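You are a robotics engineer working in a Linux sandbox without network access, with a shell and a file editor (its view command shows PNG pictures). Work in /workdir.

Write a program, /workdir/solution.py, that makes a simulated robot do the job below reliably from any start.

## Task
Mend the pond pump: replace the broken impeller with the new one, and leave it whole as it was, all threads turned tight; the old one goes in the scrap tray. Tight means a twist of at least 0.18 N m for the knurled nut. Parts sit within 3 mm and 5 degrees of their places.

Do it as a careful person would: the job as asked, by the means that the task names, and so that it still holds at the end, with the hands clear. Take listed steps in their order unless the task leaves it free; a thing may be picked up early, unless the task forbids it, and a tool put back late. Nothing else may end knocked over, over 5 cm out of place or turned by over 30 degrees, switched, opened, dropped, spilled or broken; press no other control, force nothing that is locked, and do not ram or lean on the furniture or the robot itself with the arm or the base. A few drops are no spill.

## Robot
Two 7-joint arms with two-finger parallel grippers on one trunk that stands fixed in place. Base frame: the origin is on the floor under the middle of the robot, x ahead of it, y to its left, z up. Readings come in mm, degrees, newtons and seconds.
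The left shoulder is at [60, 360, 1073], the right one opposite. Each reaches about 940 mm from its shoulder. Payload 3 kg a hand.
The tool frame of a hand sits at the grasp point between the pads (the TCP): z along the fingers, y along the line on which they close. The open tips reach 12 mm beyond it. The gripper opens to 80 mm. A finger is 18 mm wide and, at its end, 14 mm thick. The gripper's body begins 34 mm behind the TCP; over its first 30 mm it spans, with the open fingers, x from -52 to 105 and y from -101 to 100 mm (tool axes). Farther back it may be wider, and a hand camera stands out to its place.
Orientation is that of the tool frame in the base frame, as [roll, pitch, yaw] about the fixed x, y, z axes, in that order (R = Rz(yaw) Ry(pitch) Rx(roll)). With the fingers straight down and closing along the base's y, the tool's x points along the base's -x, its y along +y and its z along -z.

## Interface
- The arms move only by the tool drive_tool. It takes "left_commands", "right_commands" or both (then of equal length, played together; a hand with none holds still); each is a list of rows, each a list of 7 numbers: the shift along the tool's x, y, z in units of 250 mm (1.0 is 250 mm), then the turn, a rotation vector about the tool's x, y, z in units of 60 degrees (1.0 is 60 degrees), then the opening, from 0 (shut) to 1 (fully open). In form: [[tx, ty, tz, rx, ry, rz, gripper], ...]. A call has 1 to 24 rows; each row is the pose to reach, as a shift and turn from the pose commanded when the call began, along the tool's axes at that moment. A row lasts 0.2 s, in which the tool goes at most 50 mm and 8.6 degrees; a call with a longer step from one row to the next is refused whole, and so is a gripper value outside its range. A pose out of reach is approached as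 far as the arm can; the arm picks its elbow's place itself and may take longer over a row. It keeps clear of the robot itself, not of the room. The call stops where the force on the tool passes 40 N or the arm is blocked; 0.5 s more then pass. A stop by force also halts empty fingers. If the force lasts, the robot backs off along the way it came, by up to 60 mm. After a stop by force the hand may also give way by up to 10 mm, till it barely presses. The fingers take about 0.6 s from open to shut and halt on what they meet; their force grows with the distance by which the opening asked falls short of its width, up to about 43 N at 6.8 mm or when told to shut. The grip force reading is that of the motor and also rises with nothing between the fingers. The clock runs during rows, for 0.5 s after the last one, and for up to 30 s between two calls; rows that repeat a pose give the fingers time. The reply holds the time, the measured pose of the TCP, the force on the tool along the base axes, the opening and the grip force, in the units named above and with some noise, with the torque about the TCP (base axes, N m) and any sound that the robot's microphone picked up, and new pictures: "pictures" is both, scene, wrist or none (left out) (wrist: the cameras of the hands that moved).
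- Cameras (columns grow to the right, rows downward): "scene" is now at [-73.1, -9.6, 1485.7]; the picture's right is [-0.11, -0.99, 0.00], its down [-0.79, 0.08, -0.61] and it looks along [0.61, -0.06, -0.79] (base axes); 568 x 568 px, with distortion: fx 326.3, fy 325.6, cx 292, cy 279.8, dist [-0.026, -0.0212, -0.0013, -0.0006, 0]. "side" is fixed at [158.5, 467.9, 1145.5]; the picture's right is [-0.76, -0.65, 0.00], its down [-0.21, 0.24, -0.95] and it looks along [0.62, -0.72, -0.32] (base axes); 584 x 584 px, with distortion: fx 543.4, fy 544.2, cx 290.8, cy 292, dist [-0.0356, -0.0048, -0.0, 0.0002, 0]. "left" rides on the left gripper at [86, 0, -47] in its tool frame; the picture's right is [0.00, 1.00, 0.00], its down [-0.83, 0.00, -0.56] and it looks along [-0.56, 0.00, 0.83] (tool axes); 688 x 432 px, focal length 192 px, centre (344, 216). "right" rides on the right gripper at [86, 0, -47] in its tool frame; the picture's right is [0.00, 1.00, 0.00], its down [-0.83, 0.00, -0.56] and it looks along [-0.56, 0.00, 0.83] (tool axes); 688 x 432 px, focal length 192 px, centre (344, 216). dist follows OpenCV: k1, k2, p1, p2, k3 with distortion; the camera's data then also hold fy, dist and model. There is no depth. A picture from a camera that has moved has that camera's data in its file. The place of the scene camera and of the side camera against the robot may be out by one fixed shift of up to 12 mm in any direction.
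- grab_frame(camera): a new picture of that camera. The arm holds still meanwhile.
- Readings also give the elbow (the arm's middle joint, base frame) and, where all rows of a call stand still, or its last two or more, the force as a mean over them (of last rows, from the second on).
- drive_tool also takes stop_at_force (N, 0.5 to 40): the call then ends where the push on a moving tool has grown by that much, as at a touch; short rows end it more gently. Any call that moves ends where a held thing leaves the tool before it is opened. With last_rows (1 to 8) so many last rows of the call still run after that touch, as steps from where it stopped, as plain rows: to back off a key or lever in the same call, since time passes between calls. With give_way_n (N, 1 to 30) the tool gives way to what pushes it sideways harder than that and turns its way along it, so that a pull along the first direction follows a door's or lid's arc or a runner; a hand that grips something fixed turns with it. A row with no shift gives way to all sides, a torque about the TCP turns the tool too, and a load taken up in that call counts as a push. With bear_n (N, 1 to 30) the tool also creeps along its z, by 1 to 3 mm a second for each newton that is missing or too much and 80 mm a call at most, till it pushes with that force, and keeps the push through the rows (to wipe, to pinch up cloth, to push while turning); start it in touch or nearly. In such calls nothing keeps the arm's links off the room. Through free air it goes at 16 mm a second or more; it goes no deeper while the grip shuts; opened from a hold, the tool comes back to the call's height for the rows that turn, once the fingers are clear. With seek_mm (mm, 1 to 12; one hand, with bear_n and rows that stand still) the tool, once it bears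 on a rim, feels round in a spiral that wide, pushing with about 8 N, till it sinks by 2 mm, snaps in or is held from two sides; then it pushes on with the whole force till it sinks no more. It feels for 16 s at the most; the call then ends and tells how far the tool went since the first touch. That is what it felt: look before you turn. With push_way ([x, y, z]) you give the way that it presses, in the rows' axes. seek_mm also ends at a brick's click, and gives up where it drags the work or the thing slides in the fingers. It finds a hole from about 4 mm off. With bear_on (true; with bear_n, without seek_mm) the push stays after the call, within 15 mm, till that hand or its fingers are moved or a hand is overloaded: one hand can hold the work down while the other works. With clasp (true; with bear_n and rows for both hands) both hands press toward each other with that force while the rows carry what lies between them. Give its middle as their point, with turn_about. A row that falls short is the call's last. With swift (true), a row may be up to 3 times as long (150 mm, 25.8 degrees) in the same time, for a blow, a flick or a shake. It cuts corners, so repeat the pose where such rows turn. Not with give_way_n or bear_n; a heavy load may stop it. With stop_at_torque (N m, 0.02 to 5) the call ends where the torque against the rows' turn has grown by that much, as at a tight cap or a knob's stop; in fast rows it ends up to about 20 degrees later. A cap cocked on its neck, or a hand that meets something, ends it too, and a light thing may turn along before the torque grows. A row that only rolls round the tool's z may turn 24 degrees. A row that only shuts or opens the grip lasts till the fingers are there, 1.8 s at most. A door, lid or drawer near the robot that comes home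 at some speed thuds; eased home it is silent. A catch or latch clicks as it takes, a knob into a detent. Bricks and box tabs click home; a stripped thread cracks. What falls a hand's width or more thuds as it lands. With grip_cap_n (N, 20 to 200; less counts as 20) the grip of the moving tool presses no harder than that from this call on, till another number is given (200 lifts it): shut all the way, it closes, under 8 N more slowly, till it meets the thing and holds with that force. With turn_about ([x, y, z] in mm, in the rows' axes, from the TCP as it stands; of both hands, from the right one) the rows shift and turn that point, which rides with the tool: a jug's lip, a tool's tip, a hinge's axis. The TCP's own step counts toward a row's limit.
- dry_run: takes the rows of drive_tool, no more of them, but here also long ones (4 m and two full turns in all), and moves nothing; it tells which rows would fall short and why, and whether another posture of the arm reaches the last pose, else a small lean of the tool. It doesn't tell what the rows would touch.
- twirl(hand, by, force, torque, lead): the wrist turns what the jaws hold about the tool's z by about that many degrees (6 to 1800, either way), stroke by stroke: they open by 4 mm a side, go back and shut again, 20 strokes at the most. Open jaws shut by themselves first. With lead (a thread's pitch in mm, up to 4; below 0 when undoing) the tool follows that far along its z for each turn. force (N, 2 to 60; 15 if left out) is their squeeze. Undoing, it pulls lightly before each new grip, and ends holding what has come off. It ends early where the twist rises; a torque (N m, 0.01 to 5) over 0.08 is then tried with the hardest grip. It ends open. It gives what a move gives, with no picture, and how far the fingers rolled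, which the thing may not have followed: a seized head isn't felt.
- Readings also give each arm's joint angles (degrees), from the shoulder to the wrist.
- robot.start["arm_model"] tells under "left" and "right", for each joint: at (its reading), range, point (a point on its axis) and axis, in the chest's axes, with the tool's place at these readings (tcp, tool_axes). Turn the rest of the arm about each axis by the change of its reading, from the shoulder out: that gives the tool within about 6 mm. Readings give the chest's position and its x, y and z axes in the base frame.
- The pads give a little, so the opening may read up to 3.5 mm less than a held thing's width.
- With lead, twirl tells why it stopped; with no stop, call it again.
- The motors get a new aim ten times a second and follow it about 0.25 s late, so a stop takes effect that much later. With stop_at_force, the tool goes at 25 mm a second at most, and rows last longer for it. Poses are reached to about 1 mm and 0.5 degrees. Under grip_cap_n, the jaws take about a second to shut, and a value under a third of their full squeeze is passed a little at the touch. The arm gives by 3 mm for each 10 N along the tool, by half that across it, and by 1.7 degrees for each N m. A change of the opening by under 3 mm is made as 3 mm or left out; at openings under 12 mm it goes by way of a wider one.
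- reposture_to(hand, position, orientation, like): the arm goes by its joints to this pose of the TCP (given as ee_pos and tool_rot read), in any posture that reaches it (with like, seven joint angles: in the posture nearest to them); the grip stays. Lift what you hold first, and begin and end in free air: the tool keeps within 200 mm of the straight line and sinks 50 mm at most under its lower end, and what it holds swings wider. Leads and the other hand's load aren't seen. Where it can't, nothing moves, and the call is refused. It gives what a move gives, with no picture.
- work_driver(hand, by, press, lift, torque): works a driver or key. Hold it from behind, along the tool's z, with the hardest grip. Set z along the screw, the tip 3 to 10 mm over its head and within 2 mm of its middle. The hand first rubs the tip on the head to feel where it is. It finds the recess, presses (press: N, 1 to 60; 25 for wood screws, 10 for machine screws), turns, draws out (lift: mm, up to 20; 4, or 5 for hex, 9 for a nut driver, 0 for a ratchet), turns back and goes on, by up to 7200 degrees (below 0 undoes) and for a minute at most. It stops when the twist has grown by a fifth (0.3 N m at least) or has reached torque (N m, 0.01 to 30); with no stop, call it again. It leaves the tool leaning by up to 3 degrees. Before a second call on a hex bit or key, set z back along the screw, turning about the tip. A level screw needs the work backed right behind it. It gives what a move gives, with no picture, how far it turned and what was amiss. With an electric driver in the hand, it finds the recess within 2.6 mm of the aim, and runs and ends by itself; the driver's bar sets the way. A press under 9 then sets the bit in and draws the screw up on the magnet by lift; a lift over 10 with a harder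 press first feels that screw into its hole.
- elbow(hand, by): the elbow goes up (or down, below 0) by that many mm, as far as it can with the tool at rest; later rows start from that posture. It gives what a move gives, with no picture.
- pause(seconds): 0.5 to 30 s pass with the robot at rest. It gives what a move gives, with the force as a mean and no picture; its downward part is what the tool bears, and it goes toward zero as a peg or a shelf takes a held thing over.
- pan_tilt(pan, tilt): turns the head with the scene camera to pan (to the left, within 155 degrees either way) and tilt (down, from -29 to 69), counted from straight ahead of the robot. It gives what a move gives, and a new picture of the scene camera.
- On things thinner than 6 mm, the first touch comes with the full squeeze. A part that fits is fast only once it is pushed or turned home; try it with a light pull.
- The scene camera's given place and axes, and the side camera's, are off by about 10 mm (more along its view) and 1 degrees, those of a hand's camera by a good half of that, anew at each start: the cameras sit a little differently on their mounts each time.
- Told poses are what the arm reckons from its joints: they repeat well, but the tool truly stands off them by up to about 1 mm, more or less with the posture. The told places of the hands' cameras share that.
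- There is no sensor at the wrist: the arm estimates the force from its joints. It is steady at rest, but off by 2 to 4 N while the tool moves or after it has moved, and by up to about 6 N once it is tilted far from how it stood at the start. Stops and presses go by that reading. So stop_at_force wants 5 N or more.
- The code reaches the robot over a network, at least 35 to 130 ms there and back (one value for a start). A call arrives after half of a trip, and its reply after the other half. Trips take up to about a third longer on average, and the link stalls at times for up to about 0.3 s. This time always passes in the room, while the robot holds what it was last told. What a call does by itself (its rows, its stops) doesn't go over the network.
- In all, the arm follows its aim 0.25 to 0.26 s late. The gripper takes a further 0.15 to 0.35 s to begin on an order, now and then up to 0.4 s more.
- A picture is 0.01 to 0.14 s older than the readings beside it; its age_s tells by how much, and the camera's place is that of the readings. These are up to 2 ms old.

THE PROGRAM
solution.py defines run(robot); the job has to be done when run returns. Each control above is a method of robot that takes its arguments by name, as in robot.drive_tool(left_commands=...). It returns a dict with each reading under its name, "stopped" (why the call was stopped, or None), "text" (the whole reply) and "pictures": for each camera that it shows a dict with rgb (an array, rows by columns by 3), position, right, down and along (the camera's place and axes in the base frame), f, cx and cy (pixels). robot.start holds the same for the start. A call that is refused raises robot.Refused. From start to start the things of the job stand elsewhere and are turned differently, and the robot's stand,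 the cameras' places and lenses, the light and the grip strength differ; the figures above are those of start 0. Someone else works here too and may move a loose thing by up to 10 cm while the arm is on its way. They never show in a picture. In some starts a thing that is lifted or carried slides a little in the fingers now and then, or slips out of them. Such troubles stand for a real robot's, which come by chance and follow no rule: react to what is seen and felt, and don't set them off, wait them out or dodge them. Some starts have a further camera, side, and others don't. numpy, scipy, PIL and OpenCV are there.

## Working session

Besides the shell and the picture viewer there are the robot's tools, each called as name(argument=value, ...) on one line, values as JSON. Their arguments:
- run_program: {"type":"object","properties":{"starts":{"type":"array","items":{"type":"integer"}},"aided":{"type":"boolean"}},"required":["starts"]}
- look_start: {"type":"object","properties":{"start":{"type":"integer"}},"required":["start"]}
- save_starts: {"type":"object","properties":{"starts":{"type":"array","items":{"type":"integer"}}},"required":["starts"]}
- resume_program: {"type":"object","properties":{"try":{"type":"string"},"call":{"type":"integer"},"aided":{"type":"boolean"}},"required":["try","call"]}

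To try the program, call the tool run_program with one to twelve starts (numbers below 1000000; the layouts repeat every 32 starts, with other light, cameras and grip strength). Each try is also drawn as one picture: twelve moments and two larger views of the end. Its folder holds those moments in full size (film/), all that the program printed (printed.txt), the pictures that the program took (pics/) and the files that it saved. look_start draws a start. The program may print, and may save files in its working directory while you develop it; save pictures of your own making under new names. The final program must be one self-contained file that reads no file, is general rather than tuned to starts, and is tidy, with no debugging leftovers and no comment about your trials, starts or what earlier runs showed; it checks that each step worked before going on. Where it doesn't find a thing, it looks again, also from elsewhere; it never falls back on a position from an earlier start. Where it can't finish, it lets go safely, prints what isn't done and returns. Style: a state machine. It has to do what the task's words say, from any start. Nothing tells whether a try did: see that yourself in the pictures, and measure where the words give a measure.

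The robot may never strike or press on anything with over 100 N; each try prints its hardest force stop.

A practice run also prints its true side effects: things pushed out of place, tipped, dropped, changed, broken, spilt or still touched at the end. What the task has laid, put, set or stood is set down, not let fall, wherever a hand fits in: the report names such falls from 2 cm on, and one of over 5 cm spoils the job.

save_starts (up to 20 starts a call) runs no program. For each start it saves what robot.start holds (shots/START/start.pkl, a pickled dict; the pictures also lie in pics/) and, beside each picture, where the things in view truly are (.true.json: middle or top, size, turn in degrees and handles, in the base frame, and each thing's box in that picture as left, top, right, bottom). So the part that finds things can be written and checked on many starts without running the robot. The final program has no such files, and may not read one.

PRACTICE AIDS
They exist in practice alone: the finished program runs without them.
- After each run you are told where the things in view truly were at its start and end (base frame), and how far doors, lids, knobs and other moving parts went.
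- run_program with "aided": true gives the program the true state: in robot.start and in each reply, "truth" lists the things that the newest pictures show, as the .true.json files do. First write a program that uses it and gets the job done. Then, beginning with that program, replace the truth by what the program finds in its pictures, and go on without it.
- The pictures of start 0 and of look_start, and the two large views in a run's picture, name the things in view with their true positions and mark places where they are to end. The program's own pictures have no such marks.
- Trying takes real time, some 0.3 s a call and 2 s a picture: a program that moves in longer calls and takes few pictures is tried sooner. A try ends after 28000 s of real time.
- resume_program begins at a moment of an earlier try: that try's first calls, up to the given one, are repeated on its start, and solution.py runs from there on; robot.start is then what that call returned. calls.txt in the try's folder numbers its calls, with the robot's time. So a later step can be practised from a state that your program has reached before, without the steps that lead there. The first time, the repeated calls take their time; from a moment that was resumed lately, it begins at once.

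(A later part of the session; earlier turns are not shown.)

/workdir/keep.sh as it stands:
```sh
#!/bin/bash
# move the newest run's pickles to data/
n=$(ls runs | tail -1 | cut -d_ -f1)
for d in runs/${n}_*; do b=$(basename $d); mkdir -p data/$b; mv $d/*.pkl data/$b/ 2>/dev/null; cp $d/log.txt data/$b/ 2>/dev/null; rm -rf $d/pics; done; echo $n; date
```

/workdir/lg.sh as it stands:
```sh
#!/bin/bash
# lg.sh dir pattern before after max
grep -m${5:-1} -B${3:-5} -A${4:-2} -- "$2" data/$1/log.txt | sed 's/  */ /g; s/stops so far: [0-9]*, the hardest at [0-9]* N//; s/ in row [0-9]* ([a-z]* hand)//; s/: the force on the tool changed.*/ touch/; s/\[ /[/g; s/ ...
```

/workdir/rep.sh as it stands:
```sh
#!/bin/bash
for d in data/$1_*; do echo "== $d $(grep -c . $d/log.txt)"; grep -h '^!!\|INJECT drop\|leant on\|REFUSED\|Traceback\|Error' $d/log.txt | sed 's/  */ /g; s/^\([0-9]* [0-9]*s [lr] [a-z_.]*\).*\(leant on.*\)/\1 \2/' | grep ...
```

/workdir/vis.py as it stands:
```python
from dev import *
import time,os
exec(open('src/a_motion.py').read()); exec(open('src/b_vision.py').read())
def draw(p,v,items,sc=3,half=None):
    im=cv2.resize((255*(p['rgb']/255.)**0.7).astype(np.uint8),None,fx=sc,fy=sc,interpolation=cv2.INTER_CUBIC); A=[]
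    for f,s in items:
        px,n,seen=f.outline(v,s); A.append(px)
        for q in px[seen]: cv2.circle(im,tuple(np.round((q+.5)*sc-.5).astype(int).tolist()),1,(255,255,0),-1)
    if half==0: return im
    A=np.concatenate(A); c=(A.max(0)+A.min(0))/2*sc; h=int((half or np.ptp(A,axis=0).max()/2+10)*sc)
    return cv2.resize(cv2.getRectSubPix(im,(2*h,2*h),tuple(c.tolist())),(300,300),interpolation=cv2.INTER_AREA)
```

run_program(starts=[74,82,84,130,131,133,134,138,141,143,151,156], aided=true)

```text
start 74: the program ran to its end; ended at 1545 s after 653 calls; force stops 0; side effects: none; picture: runs/024_start74/film.png
truly, at the start (base frame, mm): pump housing middle [697.0, 31.0, 783.0], turned -98.0 degrees; new impeller middle [735.0, 272.0, 774.0], turned -94.0 degrees; pump cover middle [684.0, 40.0, 826.0], turned -98.0 degrees; knurled nut middle [677.0, -10.0, 824.0], turned -98.0 degrees; knurled nut middle [644.0, 72.0, 824.0], turned -98.0 degrees; strainer cage middle [684.0, 40.0, 840.0], turned -98.0 degrees; scrap tray top [759.0, -237.0, 744.0], turned -90.0 degrees; scrap tray middle [759.0, -237.0, 755.0], turned -90.0 degrees; parts board middle [704.0, 209.0, 753.0], turned -89.0 degrees
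truly, at the end (base frame, mm): pump housing middle [696.0, 33.0, 783.0], turned -99.0 degrees; new impeller middle [683.0, 42.0, 796.0], turned 131.0 degrees; pump cover middle [683.0, 41.0, 826.0], turned -99.0 degrees; knurled nut middle [643.0, 74.0, 824.0], turned 158.0 degrees; strainer cage middle [683.0, 42.0, 840.0], turned -98.0 degrees; broken impeller middle [761.0, -236.0, 765.0], turned 40.0 degrees; scrap tray top [759.0, -237.0, 744.0], turned -90.0 degrees
Trying to undo the nuts: the knurled nut slipped out of the fingers.
Trying to put the broken impeller in the tray: the broken impeller slipped out of the fingers.
Trying to put the broken impeller in the tray: the broken impeller slipped out of the fingers.
Trying to seat the new impeller: the new impeller slipped out of the fingers.
Trying to turn the nuts tight: the hand met something beside the knurled nut.
Trying to turn the nuts tight: the hand met something beside the knurled nut.
Trying to turn the nuts tight: the hand met something beside the knurled nut.
Trying to turn the nuts tight: the hand met something beside the knurled nut.
Trying to turn the nuts tight: the knurled nut is not where it was.
Trying to turn the nuts tight: the fingers missed the knurled nut.
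The pump is mended.

start 82: the program ran to its end; ended at 1506 s after 631 calls; force stops 0; side effects: none; picture: runs/024_start82/film.png
truly, at the start (base frame, mm): pump housing middle [778.0, 31.0, 783.0], turned -74.0 degrees; new impeller middle [714.0, 220.0, 774.0], turned 118.0 degrees; pump cover middle [763.0, 34.0, 826.0], turned -74.0 degrees; knurled nut middle [798.0, 70.0, 824.0], turned -74.0 degrees; knurled nut middle [713.0, 46.0, 824.0], turned -74.0 degrees; strainer cage middle [762.0, 34.0, 840.0], turned -74.0 degrees; scrap tray top [763.0, -221.0, 744.0], turned -100.0 degrees; parts board middle [776.0, 224.0, 753.0], turned -76.0 degrees; scrap tray middle [763.0, -221.0, 755.0], turned -100.0 degrees
truly, at the end (base frame, mm): pump housing middle [776.0, 32.0, 783.0], turned -74.0 degrees; new impeller middle [760.0, 35.0, 796.0], turned -30.0 degrees; pump cover middle [760.0, 35.0, 826.0], turned -74.0 degrees; knurled nut middle [795.0, 71.0, 824.0], turned 31.0 degrees; knurled nut middle [710.0, 47.0, 824.0], turned -89.0 degrees; strainer cage middle [760.0, 34.0, 840.0], turned -74.0 degrees; broken impeller middle [742.0, -195.0, 778.0], turned -80.0 degrees; scrap tray top [763.0, -221.0, 744.0], turned -100.0 degrees
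Trying to put the broken impeller in the tray: the broken impeller slipped out of the fingers.
Trying to seat the new impeller: the new impeller slipped out of the fingers.
Trying to seat the new impeller: the new impeller is not where it was.
Trying to seat the new impeller: the hand met something beside the new impeller.
Trying to seat the new impeller: the new impeller is not where it was.
Trying to seat the new impeller: the hand met something beside the new impeller.
Trying to turn the nuts tight: the knurled nut slipped out of the fingers.
Trying to turn the nuts tight: the knurled nut is not where it was.
The pump is mended.

start 84: the program ran to its end; ended at 1132 s after 529 calls; force stops 0; side effects: none; picture: runs/024_start84/film.png
truly, at the start (base frame, mm): pump housing middle [791.0, 48.0, 783.0], turned -158.0 degrees; new impeller middle [836.0, 355.0, 774.0], turned 127.0 degrees; pump cover middle [792.0, 64.0, 826.0], turned -158.0 degrees; knurled nut middle [745.0, 44.0, 824.0], turned -158.0 degrees; knurled nut middle [799.0, 114.0, 824.0], turned -158.0 degrees; strainer cage middle [792.0, 64.0, 840.0], turned -158.0 degrees; scrap tray top [799.0, -260.0, 744.0], turned -89.0 degrees; scrap tray middle [799.0, -260.0, 755.0], turned -89.0 degrees; parts board middle [786.0, 270.0, 753.0], turned -89.0 degrees
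truly, at the end (base frame, mm): pump housing middle [790.0, 49.0, 783.0], turned -157.0 degrees; new impeller middle [791.0, 65.0, 796.0], turned 127.0 degrees; pump cover middle [791.0, 65.0, 826.0], turned -157.0 degrees; knurled nut middle [744.0, 45.0, 824.0], turned -174.0 degrees; knurled nut middle [797.0, 116.0, 824.0], turned 101.0 degrees; strainer cage middle [791.0, 65.0, 840.0], turned -158.0 degrees; broken impeller middle [801.0, -261.0, 778.0], turned -158.0 degrees; scrap tray top [799.0, -260.0, 744.0], turned -89.0 degrees
Trying to undo the nuts: the knurled nut slipped out of the fingers.
Trying to put the broken impeller in the tray: the broken impeller slipped out of the fingers.
The pump is mended.

start 130: the program ran to its end; ended at 968 s after 327 calls; force stops 0; side effects: none; picture: runs/024_start130/film.png
truly, at the start (base frame, mm): pump housing middle [818.0, 125.0, 783.0], turned -138.0 degrees; new impeller middle [657.0, 281.0, 774.0], turned -136.0 degrees; pump cover middle [814.0, 141.0, 826.0], turned -138.0 degrees; knurled nut middle [776.0, 107.0, 824.0], turned -138.0 degrees; knurled nut middle [803.0, 191.0, 824.0], turned -138.0 degrees; strainer cage middle [814.0, 141.0, 840.0], turned -138.0 degrees; scrap tray top [823.0, -138.0, 744.0], turned -86.0 degrees; parts board middle [712.0, 302.0, 753.0], turned -95.0 degrees; scrap tray middle [823.0, -138.0, 755.0], turned -86.0 degrees
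truly, at the end (base frame, mm): pump housing middle [747.0, 145.0, 783.0], turned -139.0 degrees; new impeller middle [743.0, 161.0, 796.0], turned -137.0 degrees; pump cover middle [743.0, 161.0, 826.0], turned -139.0 degrees; knurled nut middle [663.0, 409.0, 748.0], turned 0.0 degrees; knurled nut middle [809.0, 415.0, 753.0], turned 12.0 degrees; knurled nut middle [626.0, 36.0, 748.0], turned -142.0 degrees; strainer cage middle [669.0, 618.0, 777.0], turned -132.0 degrees; broken impeller middle [827.0, -139.0, 778.0], turned -139.0 degrees; scrap tray top [823.0, -138.0, 744.0], turned -86.0 degrees
Trying to undo the nuts: the knurled nut slipped out of the fingers.
Trying to undo the nuts: the knurled nut slipped out of the fingers.
Trying to turn the nuts tight: the knurled nut slipped out of the fingers.
Trying to turn the nuts tight: the knurled nut is out of reach.
Trying to turn the nuts tight: the knurled nut is out of reach.
Trying to turn the nuts tight: the knurled nut is out of reach.
Trying to turn the nuts tight: the knurled nut is out of reach.
Trying to turn the nuts tight: the knurled nut is out of reach.
Trying to turn the nuts tight: the knurled nut is out of reach.
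Trying to turn the nuts tight: the knurled nut is out of reach.
Not done: turn the nuts tight; slide the pump back to its place; press the cage on

start 131: the program ran to its end; ended at 735 s after 298 calls; force stops 0; side effects: none; picture: runs/024_start131/film.png
truly, at the start (base frame, mm): pump housing middle [772.0, -51.0, 783.0], turned -60.0 degrees; new impeller middle [845.0, 107.0, 774.0], turned -157.0 degrees; pump cover middle [756.0, -52.0, 826.0], turned -60.0 degrees; knurled nut middle [781.0, -8.0, 824.0], turned -60.0 degrees; knurled nut middle [705.0, -52.0, 824.0], turned -60.0 degrees; strainer cage middle [756.0, -52.0, 840.0], turned -60.0 degrees; scrap tray top [807.0, -290.0, 744.0], turned -100.0 degrees; scrap tray middle [807.0, -290.0, 755.0], turned -100.0 degrees
truly, at the end (base frame, mm): pump housing middle [729.0, -72.0, 783.0], turned -60.0 degrees; new impeller middle [845.0, 107.0, 774.0], turned -157.0 degrees; pump cover middle [603.0, -500.0, 756.0], turned -59.0 degrees; knurled nut middle [644.0, -185.0, 748.0], turned -160.0 degrees; knurled nut middle [683.0, -356.0, 748.0], turned -158.0 degrees; knurled nut middle [738.0, -403.0, 748.0], turned -144.0 degrees; strainer cage middle [786.0, -265.0, 783.0], turned 73.0 degrees; broken impeller middle [690.0, -212.0, 774.0], turned -6.0 degrees; scrap tray top [808.0, -291.0, 744.0], turned -100.0 degrees
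Trying to take the cage off: the strainer cage slipped out of the fingers.
Trying to undo the nuts: the knurled nut slipped out of the fingers.
Trying to put the broken impeller in the tray: the broken impeller slipped out of the fingers.
Trying to put the broken impeller in the tray: the tray is out of reach.
Trying to put the broken impeller in the tray: the tray is out of reach.
Trying to put the broken impeller in the tray: the tray is out of reach.
Trying to put the broken impeller in the tray: the tray is out of reach.
Trying to put the broken impeller in the tray: the tray is out of reach.
Trying to put the broken impeller in the tray: the tray is out of reach.
Trying to put the broken impeller in the tray: the tray is out of reach.
Not done: put the broken impeller in the tray; seat the new impeller; seat the cover; turn the nuts tight; slide the pump back to its place; press the cage on

start 133: the program ran to its end; ended at 1155 s after 532 calls; force stops 0; side effects: none; picture: runs/024_start133/film.png
truly, at the start (base frame, mm): pump housing middle [709.0, 351.0, 783.0], turned -139.0 degrees; new impeller middle [709.0, 635.0, 774.0], turned 97.0 degrees; pump cover middle [704.0, 366.0, 826.0], turned -139.0 degrees; knurled nut middle [666.0, 333.0, 824.0], turned -139.0 degrees; knurled nut middle [695.0, 417.0, 824.0], turned -139.0 degrees; strainer cage middle [704.0, 366.0, 840.0], turned -139.0 degrees; scrap tray top [804.0, 73.0, 744.0], turned -76.0 degrees
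truly, at the end (base frame, mm): pump housing middle [709.0, 352.0, 783.0], turned -140.0 degrees; new impeller middle [704.0, 368.0, 796.0], turned 97.0 degrees; pump cover middle [705.0, 368.0, 826.0], turned -140.0 degrees; knurled nut middle [666.0, 335.0, 824.0], turned 158.0 degrees; knurled nut middle [752.0, 351.0, 824.0], turned -177.0 degrees; knurled nut middle [695.0, 418.0, 824.0], turned 121.0 degrees; strainer cage middle [704.0, 368.0, 840.0], turned -139.0 degrees; broken impeller middle [807.0, 71.0, 778.0], turned -139.0 degrees; scrap tray top [804.0, 73.0, 744.0], turned -76.0 degrees
Trying to undo the nuts: the knurled nut slipped out of the fingers.
Trying to undo the nuts: the knurled nut slipped out of the fingers.
Trying to seat the new impeller: the new impeller slipped out of the fingers.
The pump is mended.

start 134: the program ran to its end; ended at 1235 s after 554 calls; force stops 0; side effects: none; picture: runs/024_start134/film.png
truly, at the start (base frame, mm): pump housing middle [756.0, -44.0, 783.0], turned -92.0 degrees; new impeller middle [580.0, 115.0, 774.0], turned -51.0 degrees; pump cover middle [742.0, -36.0, 826.0], turned -92.0 degrees; knurled nut middle [698.0, -9.0, 824.0], turned -92.0 degrees; strainer cage middle [742.0, -36.0, 840.0], turned -92.0 degrees; scrap tray top [725.0, -369.0, 744.0], turned -100.0 degrees; parts board middle [814.0, 154.0, 753.0], turned -100.0 degrees; scrap tray middle [725.0, -369.0, 755.0], turned -100.0 degrees
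truly, at the end (base frame, mm): pump housing middle [755.0, -44.0, 783.0], turned -87.0 degrees; new impeller middle [740.0, -38.0, 796.0], turned 10.0 degrees; pump cover middle [740.0, -38.0, 826.0], turned -87.0 degrees; knurled nut middle [742.0, -89.0, 824.0], turned 67.0 degrees; knurled nut middle [694.0, -14.0, 824.0], turned -140.0 degrees; strainer cage middle [740.0, -38.0, 840.0], turned -98.0 degrees; broken impeller middle [729.0, -371.0, 778.0], turned -93.0 degrees; scrap tray top [725.0, -369.0, 744.0], turned -100.0 degrees
Trying to seat the new impeller: the new impeller slipped out of the fingers.
Trying to turn the nuts tight: the knurled nut is not where it was.
Trying to press the cage on: the strainer cage slipped out of the fingers.
The pump is mended.

start 138: the program ran to its end; ended at 1251 s after 568 calls; force stops 0; side effects: none; picture: runs/024_start138/film.png
truly, at the start (base frame, mm): pump housing middle [697.0, 31.0, 783.0], turned -98.0 degrees; new impeller middle [735.0, 272.0, 774.0], turned -94.0 degrees; pump cover middle [684.0, 40.0, 826.0], turned -98.0 degrees; knurled nut middle [677.0, -10.0, 824.0], turned -98.0 degrees; knurled nut middle [731.0, 59.0, 824.0], turned -98.0 degrees; knurled nut middle [644.0, 72.0, 824.0], turned -98.0 degrees; strainer cage middle [684.0, 40.0, 840.0], turned -98.0 degrees; scrap tray top [759.0, -237.0, 744.0], turned -90.0 degrees; parts board middle [704.0, 209.0, 753.0], turned -89.0 degrees; scrap tray middle [759.0, -237.0, 755.0], turned -90.0 degrees
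truly, at the end (base frame, mm): pump housing middle [698.0, 32.0, 783.0], turned -99.0 degrees; new impeller middle [685.0, 42.0, 796.0], turned 29.0 degrees; pump cover middle [684.0, 42.0, 826.0], turned -99.0 degrees; knurled nut middle [732.0, 59.0, 824.0], turned 133.0 degrees; knurled nut middle [645.0, 74.0, 824.0], turned 163.0 degrees; strainer cage middle [685.0, 42.0, 840.0], turned -98.0 degrees; broken impeller middle [762.0, -237.0, 778.0], turned -98.0 degrees; scrap tray top [759.0, -237.0, 744.0], turned -90.0 degrees
Trying to put the broken impeller in the tray: the broken impeller slipped out of the fingers.
Trying to seat the new impeller: the new impeller slipped out of the fingers.
Trying to turn the nuts tight: the knurled nut slipped out of the fingers.
Trying to turn the nuts tight: the hand met something beside the knurled nut.
Trying to turn the nuts tight: the hand met something beside the knurled nut.
The pump is mended.

start 141: the program ran to its end; ended at 1195 s after 532 calls; force stops 0; side effects: none; picture: runs/024_start141/film.png
truly, at the start (base frame, mm): pump housing middle [726.0, 91.0, 783.0], turned -80.0 degrees; new impeller middle [707.0, 270.0, 774.0], turned -64.0 degrees; pump cover middle [710.0, 95.0, 826.0], turned -80.0 degrees; knurled nut middle [749.0, 128.0, 824.0], turned -80.0 degrees; knurled nut middle [662.0, 112.0, 824.0], turned -80.0 degrees; strainer cage middle [710.0, 95.0, 840.0], turned -80.0 degrees; scrap tray top [849.0, -148.0, 744.0], turned -93.0 degrees
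truly, at the end (base frame, mm): pump housing middle [724.0, 91.0, 783.0], turned -80.0 degrees; new impeller middle [709.0, 96.0, 796.0], turned -65.0 degrees; pump cover middle [708.0, 95.0, 826.0], turned -81.0 degrees; knurled nut middle [747.0, 128.0, 824.0], turned 111.0 degrees; knurled nut middle [660.0, 113.0, 824.0], turned -91.0 degrees; strainer cage middle [708.0, 95.0, 840.0], turned -80.0 degrees; broken impeller middle [853.0, -148.0, 778.0], turned -80.0 degrees; scrap tray top [849.0, -148.0, 744.0], turned -93.0 degrees
Trying to undo the nuts: the knurled nut slipped out of the fingers.
Trying to undo the nuts: the knurled nut slipped out of the fingers.
Trying to put the broken impeller in the tray: the broken impeller slipped out of the fingers.
The pump is mended.

start 143: the program ran to its end; ended at 1150 s after 545 calls; force stops 0; side effects: none; picture: runs/024_start143/film.png
truly, at the start (base frame, mm): pump housing middle [693.0, 142.0, 783.0], turned -79.0 degrees; new impeller middle [659.0, 451.0, 774.0], turned 4.0 degrees; pump cover middle [677.0, 146.0, 826.0], turned -79.0 degrees; knurled nut middle [687.0, 96.0, 824.0], turned -79.0 degrees; knurled nut middle [715.0, 180.0, 824.0], turned -79.0 degrees; knurled nut middle [629.0, 163.0, 824.0], turned -79.0 degrees; strainer cage middle [677.0, 146.0, 840.0], turned -79.0 degrees; scrap tray top [768.0, -196.0, 744.0], turned -88.0 degrees; parts board middle [636.0, 373.0, 753.0], turned -62.0 degrees; scrap tray middle [768.0, -196.0, 755.0], turned -88.0 degrees
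truly, at the end (base frame, mm): pump housing middle [692.0, 142.0, 783.0], turned -79.0 degrees; new impeller middle [676.0, 145.0, 796.0], turned 4.0 degrees; pump cover middle [677.0, 145.0, 826.0], turned -79.0 degrees; knurled nut middle [686.0, 96.0, 824.0], turned -144.0 degrees; knurled nut middle [715.0, 179.0, 824.0], turned 125.0 degrees; knurled nut middle [628.0, 162.0, 824.0], turned -94.0 degrees; strainer cage middle [677.0, 146.0, 840.0], turned -80.0 degrees; broken impeller middle [773.0, -197.0, 778.0], turned -77.0 degrees; scrap tray top [768.0, -196.0, 744.0], turned -88.0 degrees; parts board middle [636.0, 373.0, 753.0], turned -62.0 degrees
Trying to put the broken impeller in the tray: the broken impeller slipped out of the fingers.
Trying to seat the cover: the pump cover slipped out of the fingers.
Trying to press the cage on: the strainer cage slipped out of the fingers.
The pump is mended.

start 151: the program ran to its end; ended at 2567 s after 729 calls; force stops 0; side effects: none; picture: runs/024_start151/film.png
truly, at the start (base frame, mm): pump housing middle [765.0, 193.0, 783.0], turned -72.0 degrees; new impeller middle [590.0, 468.0, 774.0], turned -4.0 degrees; pump cover middle [749.0, 195.0, 826.0], turned -72.0 degrees; knurled nut middle [699.0, 206.0, 824.0], turned -72.0 degrees; strainer cage middle [749.0, 195.0, 840.0], turned -72.0 degrees; scrap tray top [808.0, -57.0, 744.0], turned -77.0 degrees; scrap tray middle [808.0, -57.0, 755.0], turned -77.0 degrees; parts board middle [688.0, 459.0, 753.0], turned -77.0 degrees
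truly, at the end (base frame, mm): pump housing middle [763.0, 194.0, 783.0], turned -72.0 degrees; new impeller middle [747.0, 196.0, 796.0], turned -4.0 degrees; pump cover middle [748.0, 196.0, 826.0], turned -72.0 degrees; knurled nut middle [781.0, 234.0, 824.0], turned 125.0 degrees; knurled nut middle [697.0, 207.0, 824.0], turned -163.0 degrees; strainer cage middle [747.0, 196.0, 840.0], turned -75.0 degrees; broken impeller middle [811.0, -58.0, 778.0], turned -71.0 degrees; scrap tray top [808.0, -57.0, 744.0], turned -77.0 degrees
Trying to undo the nuts: the knurled nut slipped out of the fingers.
Trying to undo the nuts: the knurled nut is not to be found.
Trying to undo the nuts: the knurled nut is not to be found.
Trying to undo the nuts: the hand met something beside the knurled nut.
Trying to undo the nuts: the hand met something beside the knurled nut.
Trying to undo the nuts: the hand met something beside the knurled nut.
Trying to turn the nuts tight: the knurled nut slipped out of the fingers.
Trying to press the cage on: the strainer cage slipped out of the fingers.
The pump is mended.

start 156: the program ran to its end; ended at 1297 s after 591 calls; force stops 0; side effects: none; picture: runs/024_start156/film.png
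truly, at the start (base frame, mm): pump housing middle [760.0, 113.0, 783.0], turned -93.0 degrees; new impeller middle [818.0, 386.0, 774.0], turned 129.0 degrees; pump cover middle [746.0, 120.0, 826.0], turned -93.0 degrees; knurled nut middle [743.0, 69.0, 824.0], turned -93.0 degrees; knurled nut middle [792.0, 143.0, 824.0], turned -93.0 degrees; knurled nut middle [704.0, 149.0, 824.0], turned -93.0 degrees; strainer cage middle [746.0, 120.0, 840.0], turned -93.0 degrees; scrap tray top [752.0, -135.0, 744.0], turned -92.0 degrees; parts board middle [806.0, 327.0, 753.0], turned -76.0 degrees; scrap tray middle [752.0, -135.0, 755.0], turned -92.0 degrees
truly, at the end (base frame, mm): pump housing middle [760.0, 114.0, 783.0], turned -94.0 degrees; new impeller middle [746.0, 122.0, 796.0], turned -22.0 degrees; pump cover middle [746.0, 122.0, 826.0], turned -94.0 degrees; knurled nut middle [792.0, 144.0, 824.0], turned -131.0 degrees; knurled nut middle [704.0, 150.0, 824.0], turned -143.0 degrees; strainer cage middle [746.0, 122.0, 840.0], turned -93.0 degrees; broken impeller middle [755.0, -136.0, 778.0], turned -93.0 degrees; scrap tray top [752.0, -135.0, 744.0], turned -92.0 degrees
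Trying to take the cover off: the pump cover slipped out of the fingers.
Trying to put the broken impeller in the tray: the broken impeller slipped out of the fingers.
Trying to seat the new impeller: the new impeller slipped out of the fingers.
Trying to seat the new impeller: the new impeller is not where it was.
The pump is mended.
```

```bash
cd /workdir && ./keep.sh; ./rep.sh 024 | head -120; W=220 ./lg.sh 024_start130 "out of reach" 40 14
```

```text
024
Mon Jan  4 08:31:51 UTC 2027
== data/024_start130 642
  1 INJECT drop knurled nut [ 785.1 253.5 845.3 -123.6 0.2]
  1 INJECT drop knurled nut [805.1 422.5 770.5 -82.9 -19.8]
  7 !! Trying to turn the nuts tight: the knurled nut is out of reach.
  1 !! Not done: turn the nuts tight; slide the pump back to its place; press the cage on
== data/024_start131 532
  1 INJECT drop knurled nut [ 712.8 -233.7 848.9 89.3 0.1]
  1 INJECT drop broken impeller [ 693.4 -189.1 886.1 114.5 0.2]
  7 !! Trying to put the broken impeller in the tray: the tray is out of reach.
  1 !! Not done: put the broken impeller in the tray; seat the new impeller; seat the cover; turn the nuts tight; slide the pump back to its place; press the cage on
== data/024_start133 816
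  1 INJECT drop knurled nut [624.1 430.5 843.9 -48.6 -0.2]
  1 INJECT drop knurled nut [681.5 245.6 838.6 -18.7 0.1]
  1 INJECT drop new impeller [ 706.9 513.9 869.8 -105. 0. ]
  1 !! The pump is mended.
== data/024_start134 891
  1 INJECT drop new impeller [649.6 20.9 901.1 119.9 -0.1]
  1 !! Trying to turn the nuts tight: the knurled nut is not where it was.
  1 INJECT drop strainer cage [ 603.4 -424.1 853.2 119.9 -0.1]
  1 !! The pump is mended.
== data/024_start138 899
  1 INJECT drop broken impeller [613.9 159.6 869.4 -68.8 -0.3]
  1 INJECT drop new impeller [ 709.6 157.2 884.6 -135. 0.1]
  1 INJECT drop knurled nut [ 761.9 170. 817.2 -135.8 0. ]
  2 !! Trying to turn the nuts tight: the hand met something beside the knurled nut.
  1 !! The pump is mended.
== data/024_start141 821
  1 INJECT drop knurled nut [700.3 139.3 871.3 -94.4 -0.2]
  1 INJECT drop knurled nut [688. 204.6 845.2 -52.4 0.1]
  1 INJECT drop broken impeller [ 700.6 -20.5 882.8 -109.4 0.3]
  1 !! The pump is mended.
== data/024_start143 854
  1 INJECT drop broken impeller [ 728.2 -119.5 845.4 11. -0.2]
  1 INJECT drop pump cover [ 724.2 249.2 860.9 -108.5 0.1]
  1 INJECT drop strainer cage [ 753.6 417.2 851. -120. -0.3]
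  1 !! The pump is mended.
== data/024_start151 1413
  1 INJECT drop knurled nut [ 778.4 216.8 871.2 -101.3 0. ]
  2 !! Trying to undo the nuts: the knurled nut is not to be found.
  3 !! Trying to undo the nuts: the hand met something beside the knurled nut.
  1 INJECT drop knurled nut [648.6 130.2 839. -5.2 -0.2]
  1 INJECT drop strainer cage [ 697.1 460.5 854.2 -105. 0.1]
  1 !! The pump is mended.
== data/024_start156 948
  1 INJECT drop pump cover [687.3 250.5 843.7 -63.1 -0. ]
  1 INJECT drop broken impeller [745.8 122.1 901.6 -3.4 -0.1]
  1 INJECT drop new impeller [ 804.3 338.3 846.9 -120.1 0.1]
  1 !! Trying to seat the new impeller: the new impeller is not where it was.
  1 !! The pump is mended.
== data/024_start74 1094
  1 INJECT drop knurled nut [642.6 184.7 794.2 -68.3 -0.2]
  1 INJECT drop broken impeller [575.3 206.4 764.6 145.6 16.1]
  1 INJECT drop new impeller [ 719.4 203.3 845.8 -135. -0.2]
  4 !! Trying to turn the nuts tight: the hand met something beside the knurled nut.
  1 !! Trying to turn the nuts tight: the knurled nut is not where it was.
  1 !! Trying to turn the nuts tight: the fingers missed the knurled nut.
  1 !! The pump is mended.
== data/024_start82 1048
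  1 INJECT drop broken impeller [ 749.3 -204.4 846.2 9.4 -0.1]
  1 INJECT drop new impeller [ 709.5 128.5 883.6 -134.9 -0.2]
  1 !! Trying to seat the new impeller: the new impeller is not where it was.
  1 !! Trying to seat the new impeller: the hand met something beside the new impeller.
  1 !! Trying to seat the new impeller: the new impeller is not where it was.
  1 !! Trying to seat the new impeller: the hand met something beside the new impeller.
  1 INJECT drop knurled nut [704.4 137.1 849.1 1.8 -0.1]
  1 !! Trying to turn the nuts tight: the knurled nut is not where it was.
  1 !! The pump is mended.
== data/024_start84 816
  1 INJECT drop knurled nut [626.3 18. 838.5 6.8 0.2]
  1 INJECT drop broken impeller [ 719.1 -140.4 814.3 6.8 0.1]
  1 !! The pump is mended.
267 689s l cover_on.check_seat.feel_top.jaws [743.4 162.1 865.2 11.1 -0.1] F [-1.8 0.9 -4.1] T 0.01 g 0.0
268 690s l cover_on.check_seat.feel_top [743.4 162.1 865.2 11.1 -0.1] F [-1.9 1 -3.9] T 0.02 g 0.0
269 692s l cover_on.check_seat.feel_top.feel_down.rise [743.9 161.2 854.7 11.1 -0.1] F [-1 1.1 -1.2] T 0.03 g 0.0 stopped touch
 = feel_top pump cover 0.7
270 693s l cover_on.check_seat.rise [743.4 161.4 869.4 11.1 -0.2] F [-1.9 1.2 -1.8] T -0.01 g 0.0
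===== nuts_on after call 270
 = plan_move knurled nut cost 125 grip [780.4 292.6 755.6 -130.1 -24.] leave [809.7 435.7 754.7 -130.1 16.8] stance [809.6 435.5 740.5 49.9 4.]
271 698s l nuts_on.install.set_aside.pick.reach_round.look.travel [792.3 306.7 796.5 -129.9 -24.1] F [0.3 -1.2 -2.7] T 0.07 g 32.9
 pic 57 
 = sight knurled nut table [773.3 286.4 744.9 44.5 44.8]
 = plan_move knurled nut cost 667 grip [779.8 292.8 755.4 -135.5 -20.] leave [809.2 439.1 755.4 -75.5 -20.] stance [811.5 430.2 744.9 104.5 44.8]
272 699s l nuts_on.install.set_aside.pick.reach_round [787.1 300.6 785.2 -135.6 -20.] F [0.2 -0.7 -1.7] T 0.19 g 32.9
273 701s l nuts_on.install.set_aside.pick.reach_round.creep [781.6 294 761.1 -135.5 -19.9] F [1.4 2.2 6.9] T 0.06 g 32.9
274 702s l nuts_on.install.set_aside.pick.shut_on.jaws [781.4 293.8 760.9 -135.4 -19.8] F [-0.5 2.2 7.3] T 0.04 g 24.8
275 704s l nuts_on.install.set_aside.put.bring_over.travel [801.5 404.3 770.9 -90.3 -20.] F [0.2 -0.7 -3.1] T 0.01 g 24.8
276 706s l nuts_on.install.set_aside.put.bring_over.travel [805.1 422.5 770.5 -82.9 -19.8] F [0.4 -1.5 -2.3] T 0.08 g 34.8
INJECT drop knurled nut [805.1 422.5 770.5 -82.9 -19.8]
!! Trying to turn the nuts tight: the knurled nut slipped out of the fingers.
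277 707s l free_hand.jaws [805.1 422.5 770.5 -82.9 -19.8] F [0.3 -1.5 -2.3] T 0.09 g 42.9
278 708s l free_hand [803.4 433.7 803.5 -82.9 -19.8] F [-1.1 0.2 -1.1] T 0.11 g 42.9
279 711s l tidy_up.locate.scan.look_round.look.travel [805.3 422.9 832.1 -45.3 -0.1] F [-0.9 0.3 -1.7] T 0.14 g 79.9
 pic 58 knurled nut [809, 415, 753] y12 t90; parts board [713, 300, 753] y-96 t0
280 714s l tidy_up.locate.scan.look_round.look.travel [804.9 422.5 831.9 54.8 0.1] F [0 0.8 -0.9] T -0.03 g 79.9
 pic 59 
 = find glinting 0.63[707.8 270.3 752.5 81.2 90.] 0.55[696.8 267.5 752.5 73.4 90.] 0.54[807.6 411 745.1 80.2 47.]
 = find glinting 0.62[814 413.8 745.1 241.2 47.] 0.61[809 404.4 740 0 0.] 0.59[819 410.3 745.1 207.7 47.]
 = hunt glinting 0.60[809.7 405.5 736.4 0 0.] 0.59[805.9 403.7 735.2 26.6 14.3] 0.58[809.1 404.2 735.5 67.2 6.1]
281 729s l tidy_up.locate.examine.scan.look_round.look.travel [810 405.2 818.9 78.6 0.2] F [-0.7 0.5 -1.5] T -0.08 g 79.9 cpu 12.8
 pic 60 
282 732s l tidy_up.locate.examine.scan.look_round.look.travel [809.9 406.2 819.1 -41.5 -0.3] F [-1.2 -0.8 -2.9] T -0.03 g 79.9
 pic 61 
283 734s l tidy_up.locate.examine.scan.look_round.look.travel [809.5 405.1 819.5 -161.4 -0.2] F [-1.7 0.5 -1.1] T 0.08 g 79.9
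 pic 62 
 = find glinting 0.79[817.8 415.3 745.1 228.6 47.] 0.76[804.1 416.6 745.1 302.1 47.] 0.76[819.1 414.1 745.1 218.7 47.]
 = find glinting 0.56[815.9 415.5 745.1 179.9 47.] 0.54[816.7 406.2 745.1 136.3 47.] 0.53[814.5 404.8 745.1 125.8 47.]
 = find glinting 0.72[814.9 406.4 745.1 39.8 47.] 0.67[812.2 412.6 745.1 3.8 47.] 0.67[821.8 413.4 740 0 0.]
 = hunt glinting 0.61[815.7 419.3 738.5 237 37.6] 0.59[808 416.9 736.8 293.2 24.] 0.57[811.6 411.8 731.1 170.2 0.3]
 = examine knurled nut True table [815.7 419.3 738.5 -123 37.6]
 = locate knurled nut table [815.7 419.3 738.5 -123 37.6]
===== nuts_on after call 283
!! Trying to turn the nuts tight: the knurled nut is out of reach.
284 744s l free_hand.jaws [809.5 405.1 819.5 -161.4 -0.2] F [-1.8 0.4 -1.] T 0.09 g 79.9 cpu 8.4
285 745s l free_hand [809.3 405.7 854 -161.4 -0.2] F [-0.7 0.8 -3.2] T 0.04 g 79.9
286 747s l tidy_up.locate.scan.look_round.look.travel [811.2 413 832 -46 -0.1] F [-1.7 -0.4 -0.5] T -0.01 g 79.9
 pic 63 
287 750s l tidy_up.locate.scan.look_round.look.travel [811.6 412.9 831.7 53.9 -0.] F [1 1.4 -3.3] T 0.0 g 79.9
 pic 64 
 = find glinting 0.59[804.4 409.9 745.1 86 47.] 0.58[806.1 409.9 745.1 95.8 47.] 0.50[694.3 268.3 752.5 68.8 90.]
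 = find glinting 0.61[812.9 411.1 745.1 230.8 47.] 0.59[816.4 407.8 745.1 207.9 47.] 0.54[804.4 414.4 745.1 301.7 47.]
 = hunt glinting 0.61[810.9 410.4 737 255.5 17.5] 0.59[811.9 410.1 736 233.8 20.8] 0.59[808.4 405.4 736.8 0 0.]
288 766s l tidy_up.locate.examine.scan.look_round.look.travel [809.5 407.1 823.1 78.7 0.3] F [0.1 -0.3 -0.9] T -0.03 g 79.9 cpu 13.2
 pic 65 
289 768s l tidy_up.locate.examine.scan.look_round.look.travel [809.3 407 822.6 -41.4 0.] F [0.1 -0.8 -1.8] T 0.14 g 79.9
 pic 66 
290 771s l tidy_up.locate.examine.scan.look_round.look.travel [810.3 406.5 822.5 -161.4 0.1] F [-2.3 -0.6 -1.2] T 0.09 g 79.9
```

View /workdir/runs/024_start130/film.png

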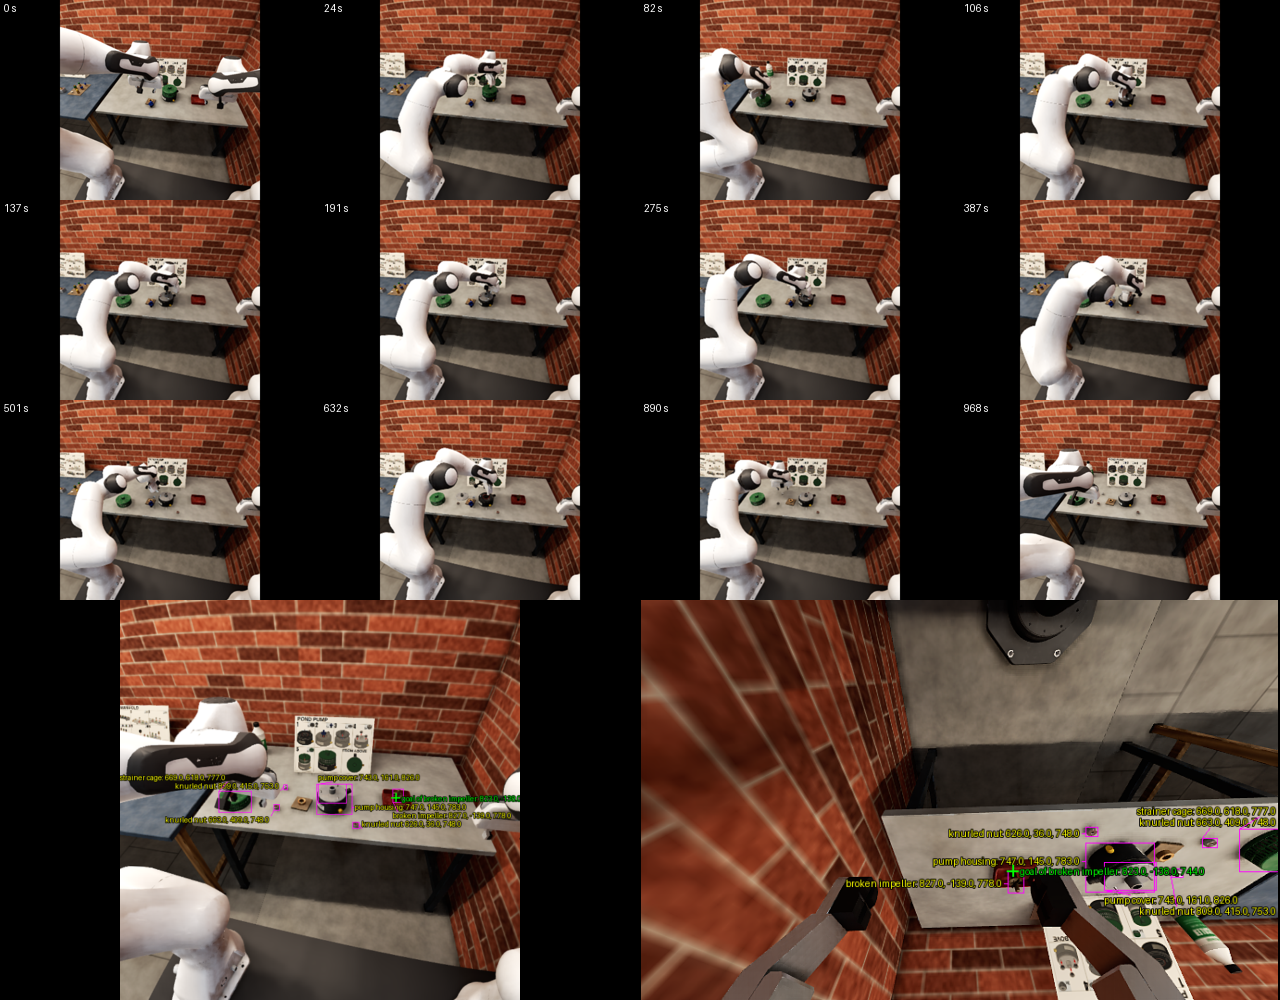

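```bash
cd /workdir && cat dev.py; cat crop2.py; cat hs.py ht.py hc.py
```

```text
import pickle,glob,cv2,numpy as np
from scipy.spatial.transform import Rotation as Rot
np.set_printoptions(precision=2, suppress=True, linewidth=200)
def load(f):
    p=pickle.load(open(f,'rb')); p['rgb']=cv2.imdecode(np.frombuffer(p.pop('png'),np.uint8),1)[...,::-1].copy(); p['file']=f
    return p
def loadall(pat): return [load(f) for f in sorted(glob.glob(pat))]
def tool(p):
    r=p['read'];h=p['cam']
    return np.array(r[h+'_ee_pos']),Rot.from_euler('xyz',r[h+'_tool_rot'],degrees=True).as_matrix()
def grid(ims,cols,out='pics/m.png',sc=1,labels=None):
    ims=[np.dstack([i]*3) if i.ndim==2 else i for i in ims]
    ims=[cv2.resize(np.ascontiguousarray(i),None,fx=sc,fy=sc,interpolation=cv2.INTER_CUBIC if sc>1 else cv2.INTER_AREA) for i in ims]
    if labels:
        for i,l in zip(ims,labels): cv2.putText(i,str(l),(3,14),0,0.45,(255,255,0),1)
    H=max(i.shape[0] for i in ims);W=max(i.shape[1] for i in ims);rows=(len(ims)+cols-1)//cols
    g=np.zeros((rows*H,cols*W,3),np.uint8)
    for k,i in enumerate(ims): g[k//cols*H:k//cols*H+i.shape[0],k%cols*W:k%cols*W+i.shape[1]]=i
    cv2.imwrite(out,g[...,::-1])
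def tr(p,name): return [t for t in p['truth'] if t['name']==name]
from vis import *
def crop(p,c,half=28,size=200,items=()):
    v=View(p,p['mount']); c=np.array(c,float); d=c-v.place; d/=norm(d)
    r=np.cross(d,UP); r/=norm(r); u=np.cross(d,r)
    g=np.linspace(-half,half,size); X=c+g[None,:,None]*r+g[:,None,None]*u
    uv=v.pixel(X).astype(np.float32); im=cv2.remap(p['rgb'],uv[...,0],uv[...,1],cv2.INTER_CUBIC)
    return (255*(im/255.)**0.7).astype(np.uint8)
def pic(d,n): return load(f'data/{d}/v{n:03d}.pkl')
"""collect stored searches into data/hunts.pkl"""
import pickle,glob,os,re,numpy as np
H=[]
for d in sorted(glob.glob('data/0*_start*')):
    if d<'data/020' or not os.path.exists(d+'/log.txt'): continue
    group=[]; last=''
    for l in open(d+'/log.txt'):
        if re.match(r'\d+ \d+s',l): last=l
        m=re.match(r' +pic (\d+)',l)
        if m and '.scan.look_round' in last: group.append(int(m.group(1)))
        if '= hunt' in l and group: H.append((d,group,l.split()[2])); group=[]
pickle.dump(H,open('data/hunts.pkl','wb')); print(len(H))
import sys
from vis import *
exec(open('src/c_job.py').read())
np.set_printoptions(precision=1)
class R: start=pickle.load(open('shots/0/start.pkl','rb'))
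def setup(d,g):
    P=[load(f'{d}/v{n:03d}.pkl') for n in g]; st=P[0]['state']; j=Job(R)
    for q,v in zip(j.parts,st['parts']): vars(q).update(v)
    vars(j).update(st['job']); j.table=TableMap.__new__(TableMap); vars(j.table).update(pickle.load(open(d+'/table.pkl','rb')))
    V=[View(p,p['mount']) for p in P]
    for v in V: j.table.add(v)
    j.use=lambda a:None; j.arm=j.arms[P[0]['cam']=='right']; j.look_round=lambda *a:V
    return j,P,V
def MANUAL(d,g):
    if 'start127' in d and 47<g[0]<104: return [dict(name='knurled nut',centre=[772.5,-261,751],tilt=47)]
    if 'start127' in d and g[0]==105: return [dict(name='knurled nut',centre=[610,-275,751],tilt=47)]
    return []
def case(d,g,tint):
    j,P,V=setup(d,g); part=[q for q in j.parts if q.where=='lost' and q.figure.tint==tint][0]
    xy=np.array(P[0]['read'][P[0]['cam']+'_ee_pos'][:2]); close=len(g)==3
    T=[t for p in P for t in p['truth'] or MANUAL(d,g) if t['name']==part.name and all(norm(np.array(t['centre'][:2])-q.xy)>8 for q in j.parts if q.where!='lost' and q.name==part.name)]
    T=[t for t in T if norm(np.array(t['centre'][:2])-xy)<(150 if close else 180)]
    T=min(T,key=lambda t:norm(np.array(t['centre'][:2])-xy),default=None)
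    if T and close and norm(np.array(T['centre'][:2])-xy)>45: xy=np.array(T['centre'][:2])+5
    t0=time.time(); F=j.scan(part,xy,800,60 if close else 180,()); t0=time.time()-t0
    mid=lambda s:s[:3]+part.shape.height/2*axis_of(s)
    tl=lambda s:np.degrees(np.arccos(axis_of(s)[2]))
    txt=f"{d[5:]} {g[0]}x{len(g)} {tint[:5]} {t0:.0f}s "
    if not F: return txt+('NONE BAD' if T else 'none')
    c,s=F[0]; txt+=f"{c:.2f} {mid(s)} t{tl(s):.0f}"
    other=[c for c,o in F if norm(mid(o)-mid(s))>25]
    if T:
        e=norm(mid(s)-T['centre']); bad=e>(4 if close else 15) or close and (abs(tl(s)-T['tilt'])>8 or c<0.5)
        txt+=f" | err {e:.1f} t{T['tilt']} next {max(other,default=0):.2f}"+(f" BAD {T['centre']}" if bad else '')
    else: txt+=' | no truth'
    return txt
if __name__=='__main__':
    from multiprocessing import Pool
    cv2.setNumThreads(1)
    H=[h for h in pickle.load(open('data/hunts.pkl','rb')) if eval(sys.argv[1],dict(d=h[0],g=h[1],t=h[2]))]
    with Pool(2) as pool:
        for r in pool.starmap(case,H,1): print(' '.join(r.split()))
import re,sys,numpy as np
np.set_printoptions(precision=2,suppress=True,linewidth=200)
for f in sys.argv[1:]:
    L=open(f).read().splitlines(); print('==',f,len(L))
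    T=[];N=[];E=[]
    for l in L:
        m=re.match(r'(\S+) (\d+)x(\d) (\w+) (\d+)s ([\d.]+) \[.*?\] t(\d+) \| (.*)',l)
        if 'BAD' in l: print(l[:140]); continue
        if m and m.group(3)=='3':
            if 'no truth' in l: N.append(float(m.group(6)))
            else: T.append(float(m.group(6))); E.append(abs(int(m.group(7))-int(re.search(r' t(\d+) next',l).group(1))))
    print('true',np.sort(T)[:12],np.median(T)); print('no truth',np.sort(N)); print('tilt err',np.sort(E)[-10:])
```

```bash
cd /workdir && grep 'INJECT plan' data/024_start131/log.txt; W=220 ./lg.sh 024_start131 "cage slipped" 14 34
```

```text
INJECT plan {(4, 'pump'), (5, 'pump'), (5, 'table')}
 = free_spot strainer cage [762 -524 740 0 0.]
 = plan_move strainer cage cost 0 grip [755.5 -53.1 873 15 0.] leave [762 -524 811 15 0.] stance [762 -524 740 0 0.]
30 102s r cage_off.pick.reach_round.look.travel [755.7 -53.2 917.2 15.1 0.1] F [-0.2 1.5 0.] T -0.13 g 55.9
 pic 20 
 = find green 0.84[755.7 -52.6 802 0 0.]
 = sight strainer cage pump [755.7 -52.6 802 0 0.]
 = plan_move strainer cage cost 0 grip [755.7 -52.6 873 15 0.] leave [762 -524 811 15 0.] stance [762 -524 740 0 0.]
31 104s r cage_off.pick.reach_round [755.7 -52.9 905 15.1 -0.] F [-0.2 1.6 0.3] T 0.04 g 55.9
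32 106s r cage_off.pick.reach_round.creep [755.7 -53 873.2 15.1 0.1] F [-0.9 0.8 -0.4] T 0.17 g 55.9
33 108s r cage_off.pick.shut_on.jaws [755.5 -52.4 873.3 15.2 0.] F [-0.9 1.1 -0.2] T 0.14 g 31.0
INJECT plan {(4, 'pump'), (5, 'pump'), (5, 'table')}
34 109s r cage_off.pick.lift.rise [755.7 -52.2 892.8 15.2 0.1] F [0.5 1.4 -1.9] T -0.13 g 31.0 heard: pop
35 110s r cage_off.pick.lift.rise [755.8 -52.2 915.5 15.2 0.] F [-0.7 1.9 -1.6] T 0.06 g 31.0
36 112s r cage_off.put.bring_over.travel [757 -160.7 920.6 15.2 -0.] F [-0.2 1.9 0.6] T -0.06 g 0.0 stopped: the held thing left the tool; the commanded pose is now the measured one
!! Trying to take the cage off: the strainer cage slipped out of the fingers.
37 114s r tidy_up.locate.scan.look_round.look.travel [756.7 -160.6 940.1 -34.2 -0.2] F [-0.5 1 -0.8] T 0.03 g 79.7
 pic 21 knurled nut [781, -96, 824] y-60 t0; strainer cage [786, -265, 783] y73 t180; broken impeller [756, -52, 796] y-60 t0; scrap tray [808, -291, 755] y-100 t0
38 117s r tidy_up.locate.scan.look_round.look.travel [756.7 -160.3 940.2 66 0.1] F [0.1 1.2 0.5] T -0.04 g 79.7
 pic 22 
 = find green 0.63[807.8 -295 779.4 217.2 35.] 0.61[805 -297.9 779.4 52.6 35.] 0.59[801 -282.4 757.8 356.2 15.]
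 = find green 0.73[795.1 -270.8 757.8 100.1 15.] 0.69[798.2 -267.7 757.8 156.7 15.] 0.64[786.7 -287.3 779.4 321.5 35.]
 = hunt green 0.59[800.5 -275 779 147 43.9] 0.56[799.3 -271.1 769.5 147.1 33.5] 0.55[794.1 -272.3 762.6 121.4 21.2]
39 136s r tidy_up.locate.examine.scan.look_round.look.travel [768.3 -254.3 929.4 173.5 0.] F [-0.3 0.8 -0.1] T 0.0 g 79.7 cpu 16.7
 pic 23 
40 139s r tidy_up.locate.examine.scan.look_round.look.travel [768.3 -254.1 929.1 53.7 0.] F [0.2 0.7 -0.3] T -0.04 g 79.7
 pic 24 
41 141s r tidy_up.locate.examine.scan.look_round.look.travel [769.4 -253.9 928.8 -66.4 -0.2] F [-0.4 1.3 -0.3] T 0.08 g 79.7
 pic 25 
 = find green 0.71[772.9 -267.2 757.8 35.9 15.] 0.70[774.6 -268.6 757.8 312 15.] 0.63[770.3 -266.5 757.8 177.7 15.]
 = find green 0.65[794.5 -257 757.8 203.8 15.] 0.64[796 -255.4 757.8 100.1 15.] 0.62[800.3 -254.4 757.8 36.7 15.]
 = find green 0.64[795.9 -284.9 757.8 290.4 15.] 0.61[794.9 -277.1 757.8 25 15.] 0.60[790.5 -282 757.8 231.5 15.]
 = hunt green 0.74[786.1 -266.6 769.8 107.8 2.8] 0.69[786.2 -266.1 769.9 142.9 1.8] 0.69[786.1 -266 769.9 331.4 -1.5]
 = examine strainer cage True table [786.1 -266.6 769.8 107.8 0.]
 = locate strainer cage table [786.1 -266.6 769.8 107.8 0.]
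===== cage_off after call 41
===== pump_near after call 41
42 160s r pump_near.look_at_pump.look_round.look.travel [755.6 -52.4 885 23.8 0.1] F [0.3 0.6 0.4] T 0.03 g 79.7 cpu 15.1
 pic 26 
 = find dark 0.77[755.8 -52.6 810 0 0.]
 = look_at_pump [755.8 -52.7] 59.8
 = plan_move pump cover cost 213 grip [755.8 -52.7 834 119.8 8.] leave [713.5 -71.7 834 119.8 8.] stance [713.5 -71.7 810 59.8 0.]
43 162s r pump_near.drag_pump.reach_round.look.travel [752.9 -47.4 878.7 119.9 8.] F [0.3 0.4 -0.5] T -0.05 g 43.7
 pic 27 
 = find dark 0.80[755.8 -52.2 810 0 0.]
 = sight pump cover pump [755.8 -52.2 810 59.8 0.]
 = plan_move pump cover cost 209 grip [755.8 -52.2 834 119.8 8.] leave [713.5 -71.7 834 119.8 8.] stance [713.5 -71.7 810 59.8 0.]
44 164s r pump_near.drag_pump.reach_round [753.5 -48.4 865.8 119.8 8.] F [-0.7 1.5 -0.6] T 0.05 g 43.7
45 166s r pump_near.drag_pump.reach_round.creep [755.5 -52 833.7 119.8 8.] F [-0.6 1.6 1.1] T -0.06 g 43.7
46 168s r pump_near.drag_pump.shut_on.jaws [755.5 -52 833.8 119.9 7.9] F [0.2 2.8 1.3] T -0.09 g 28.3
```

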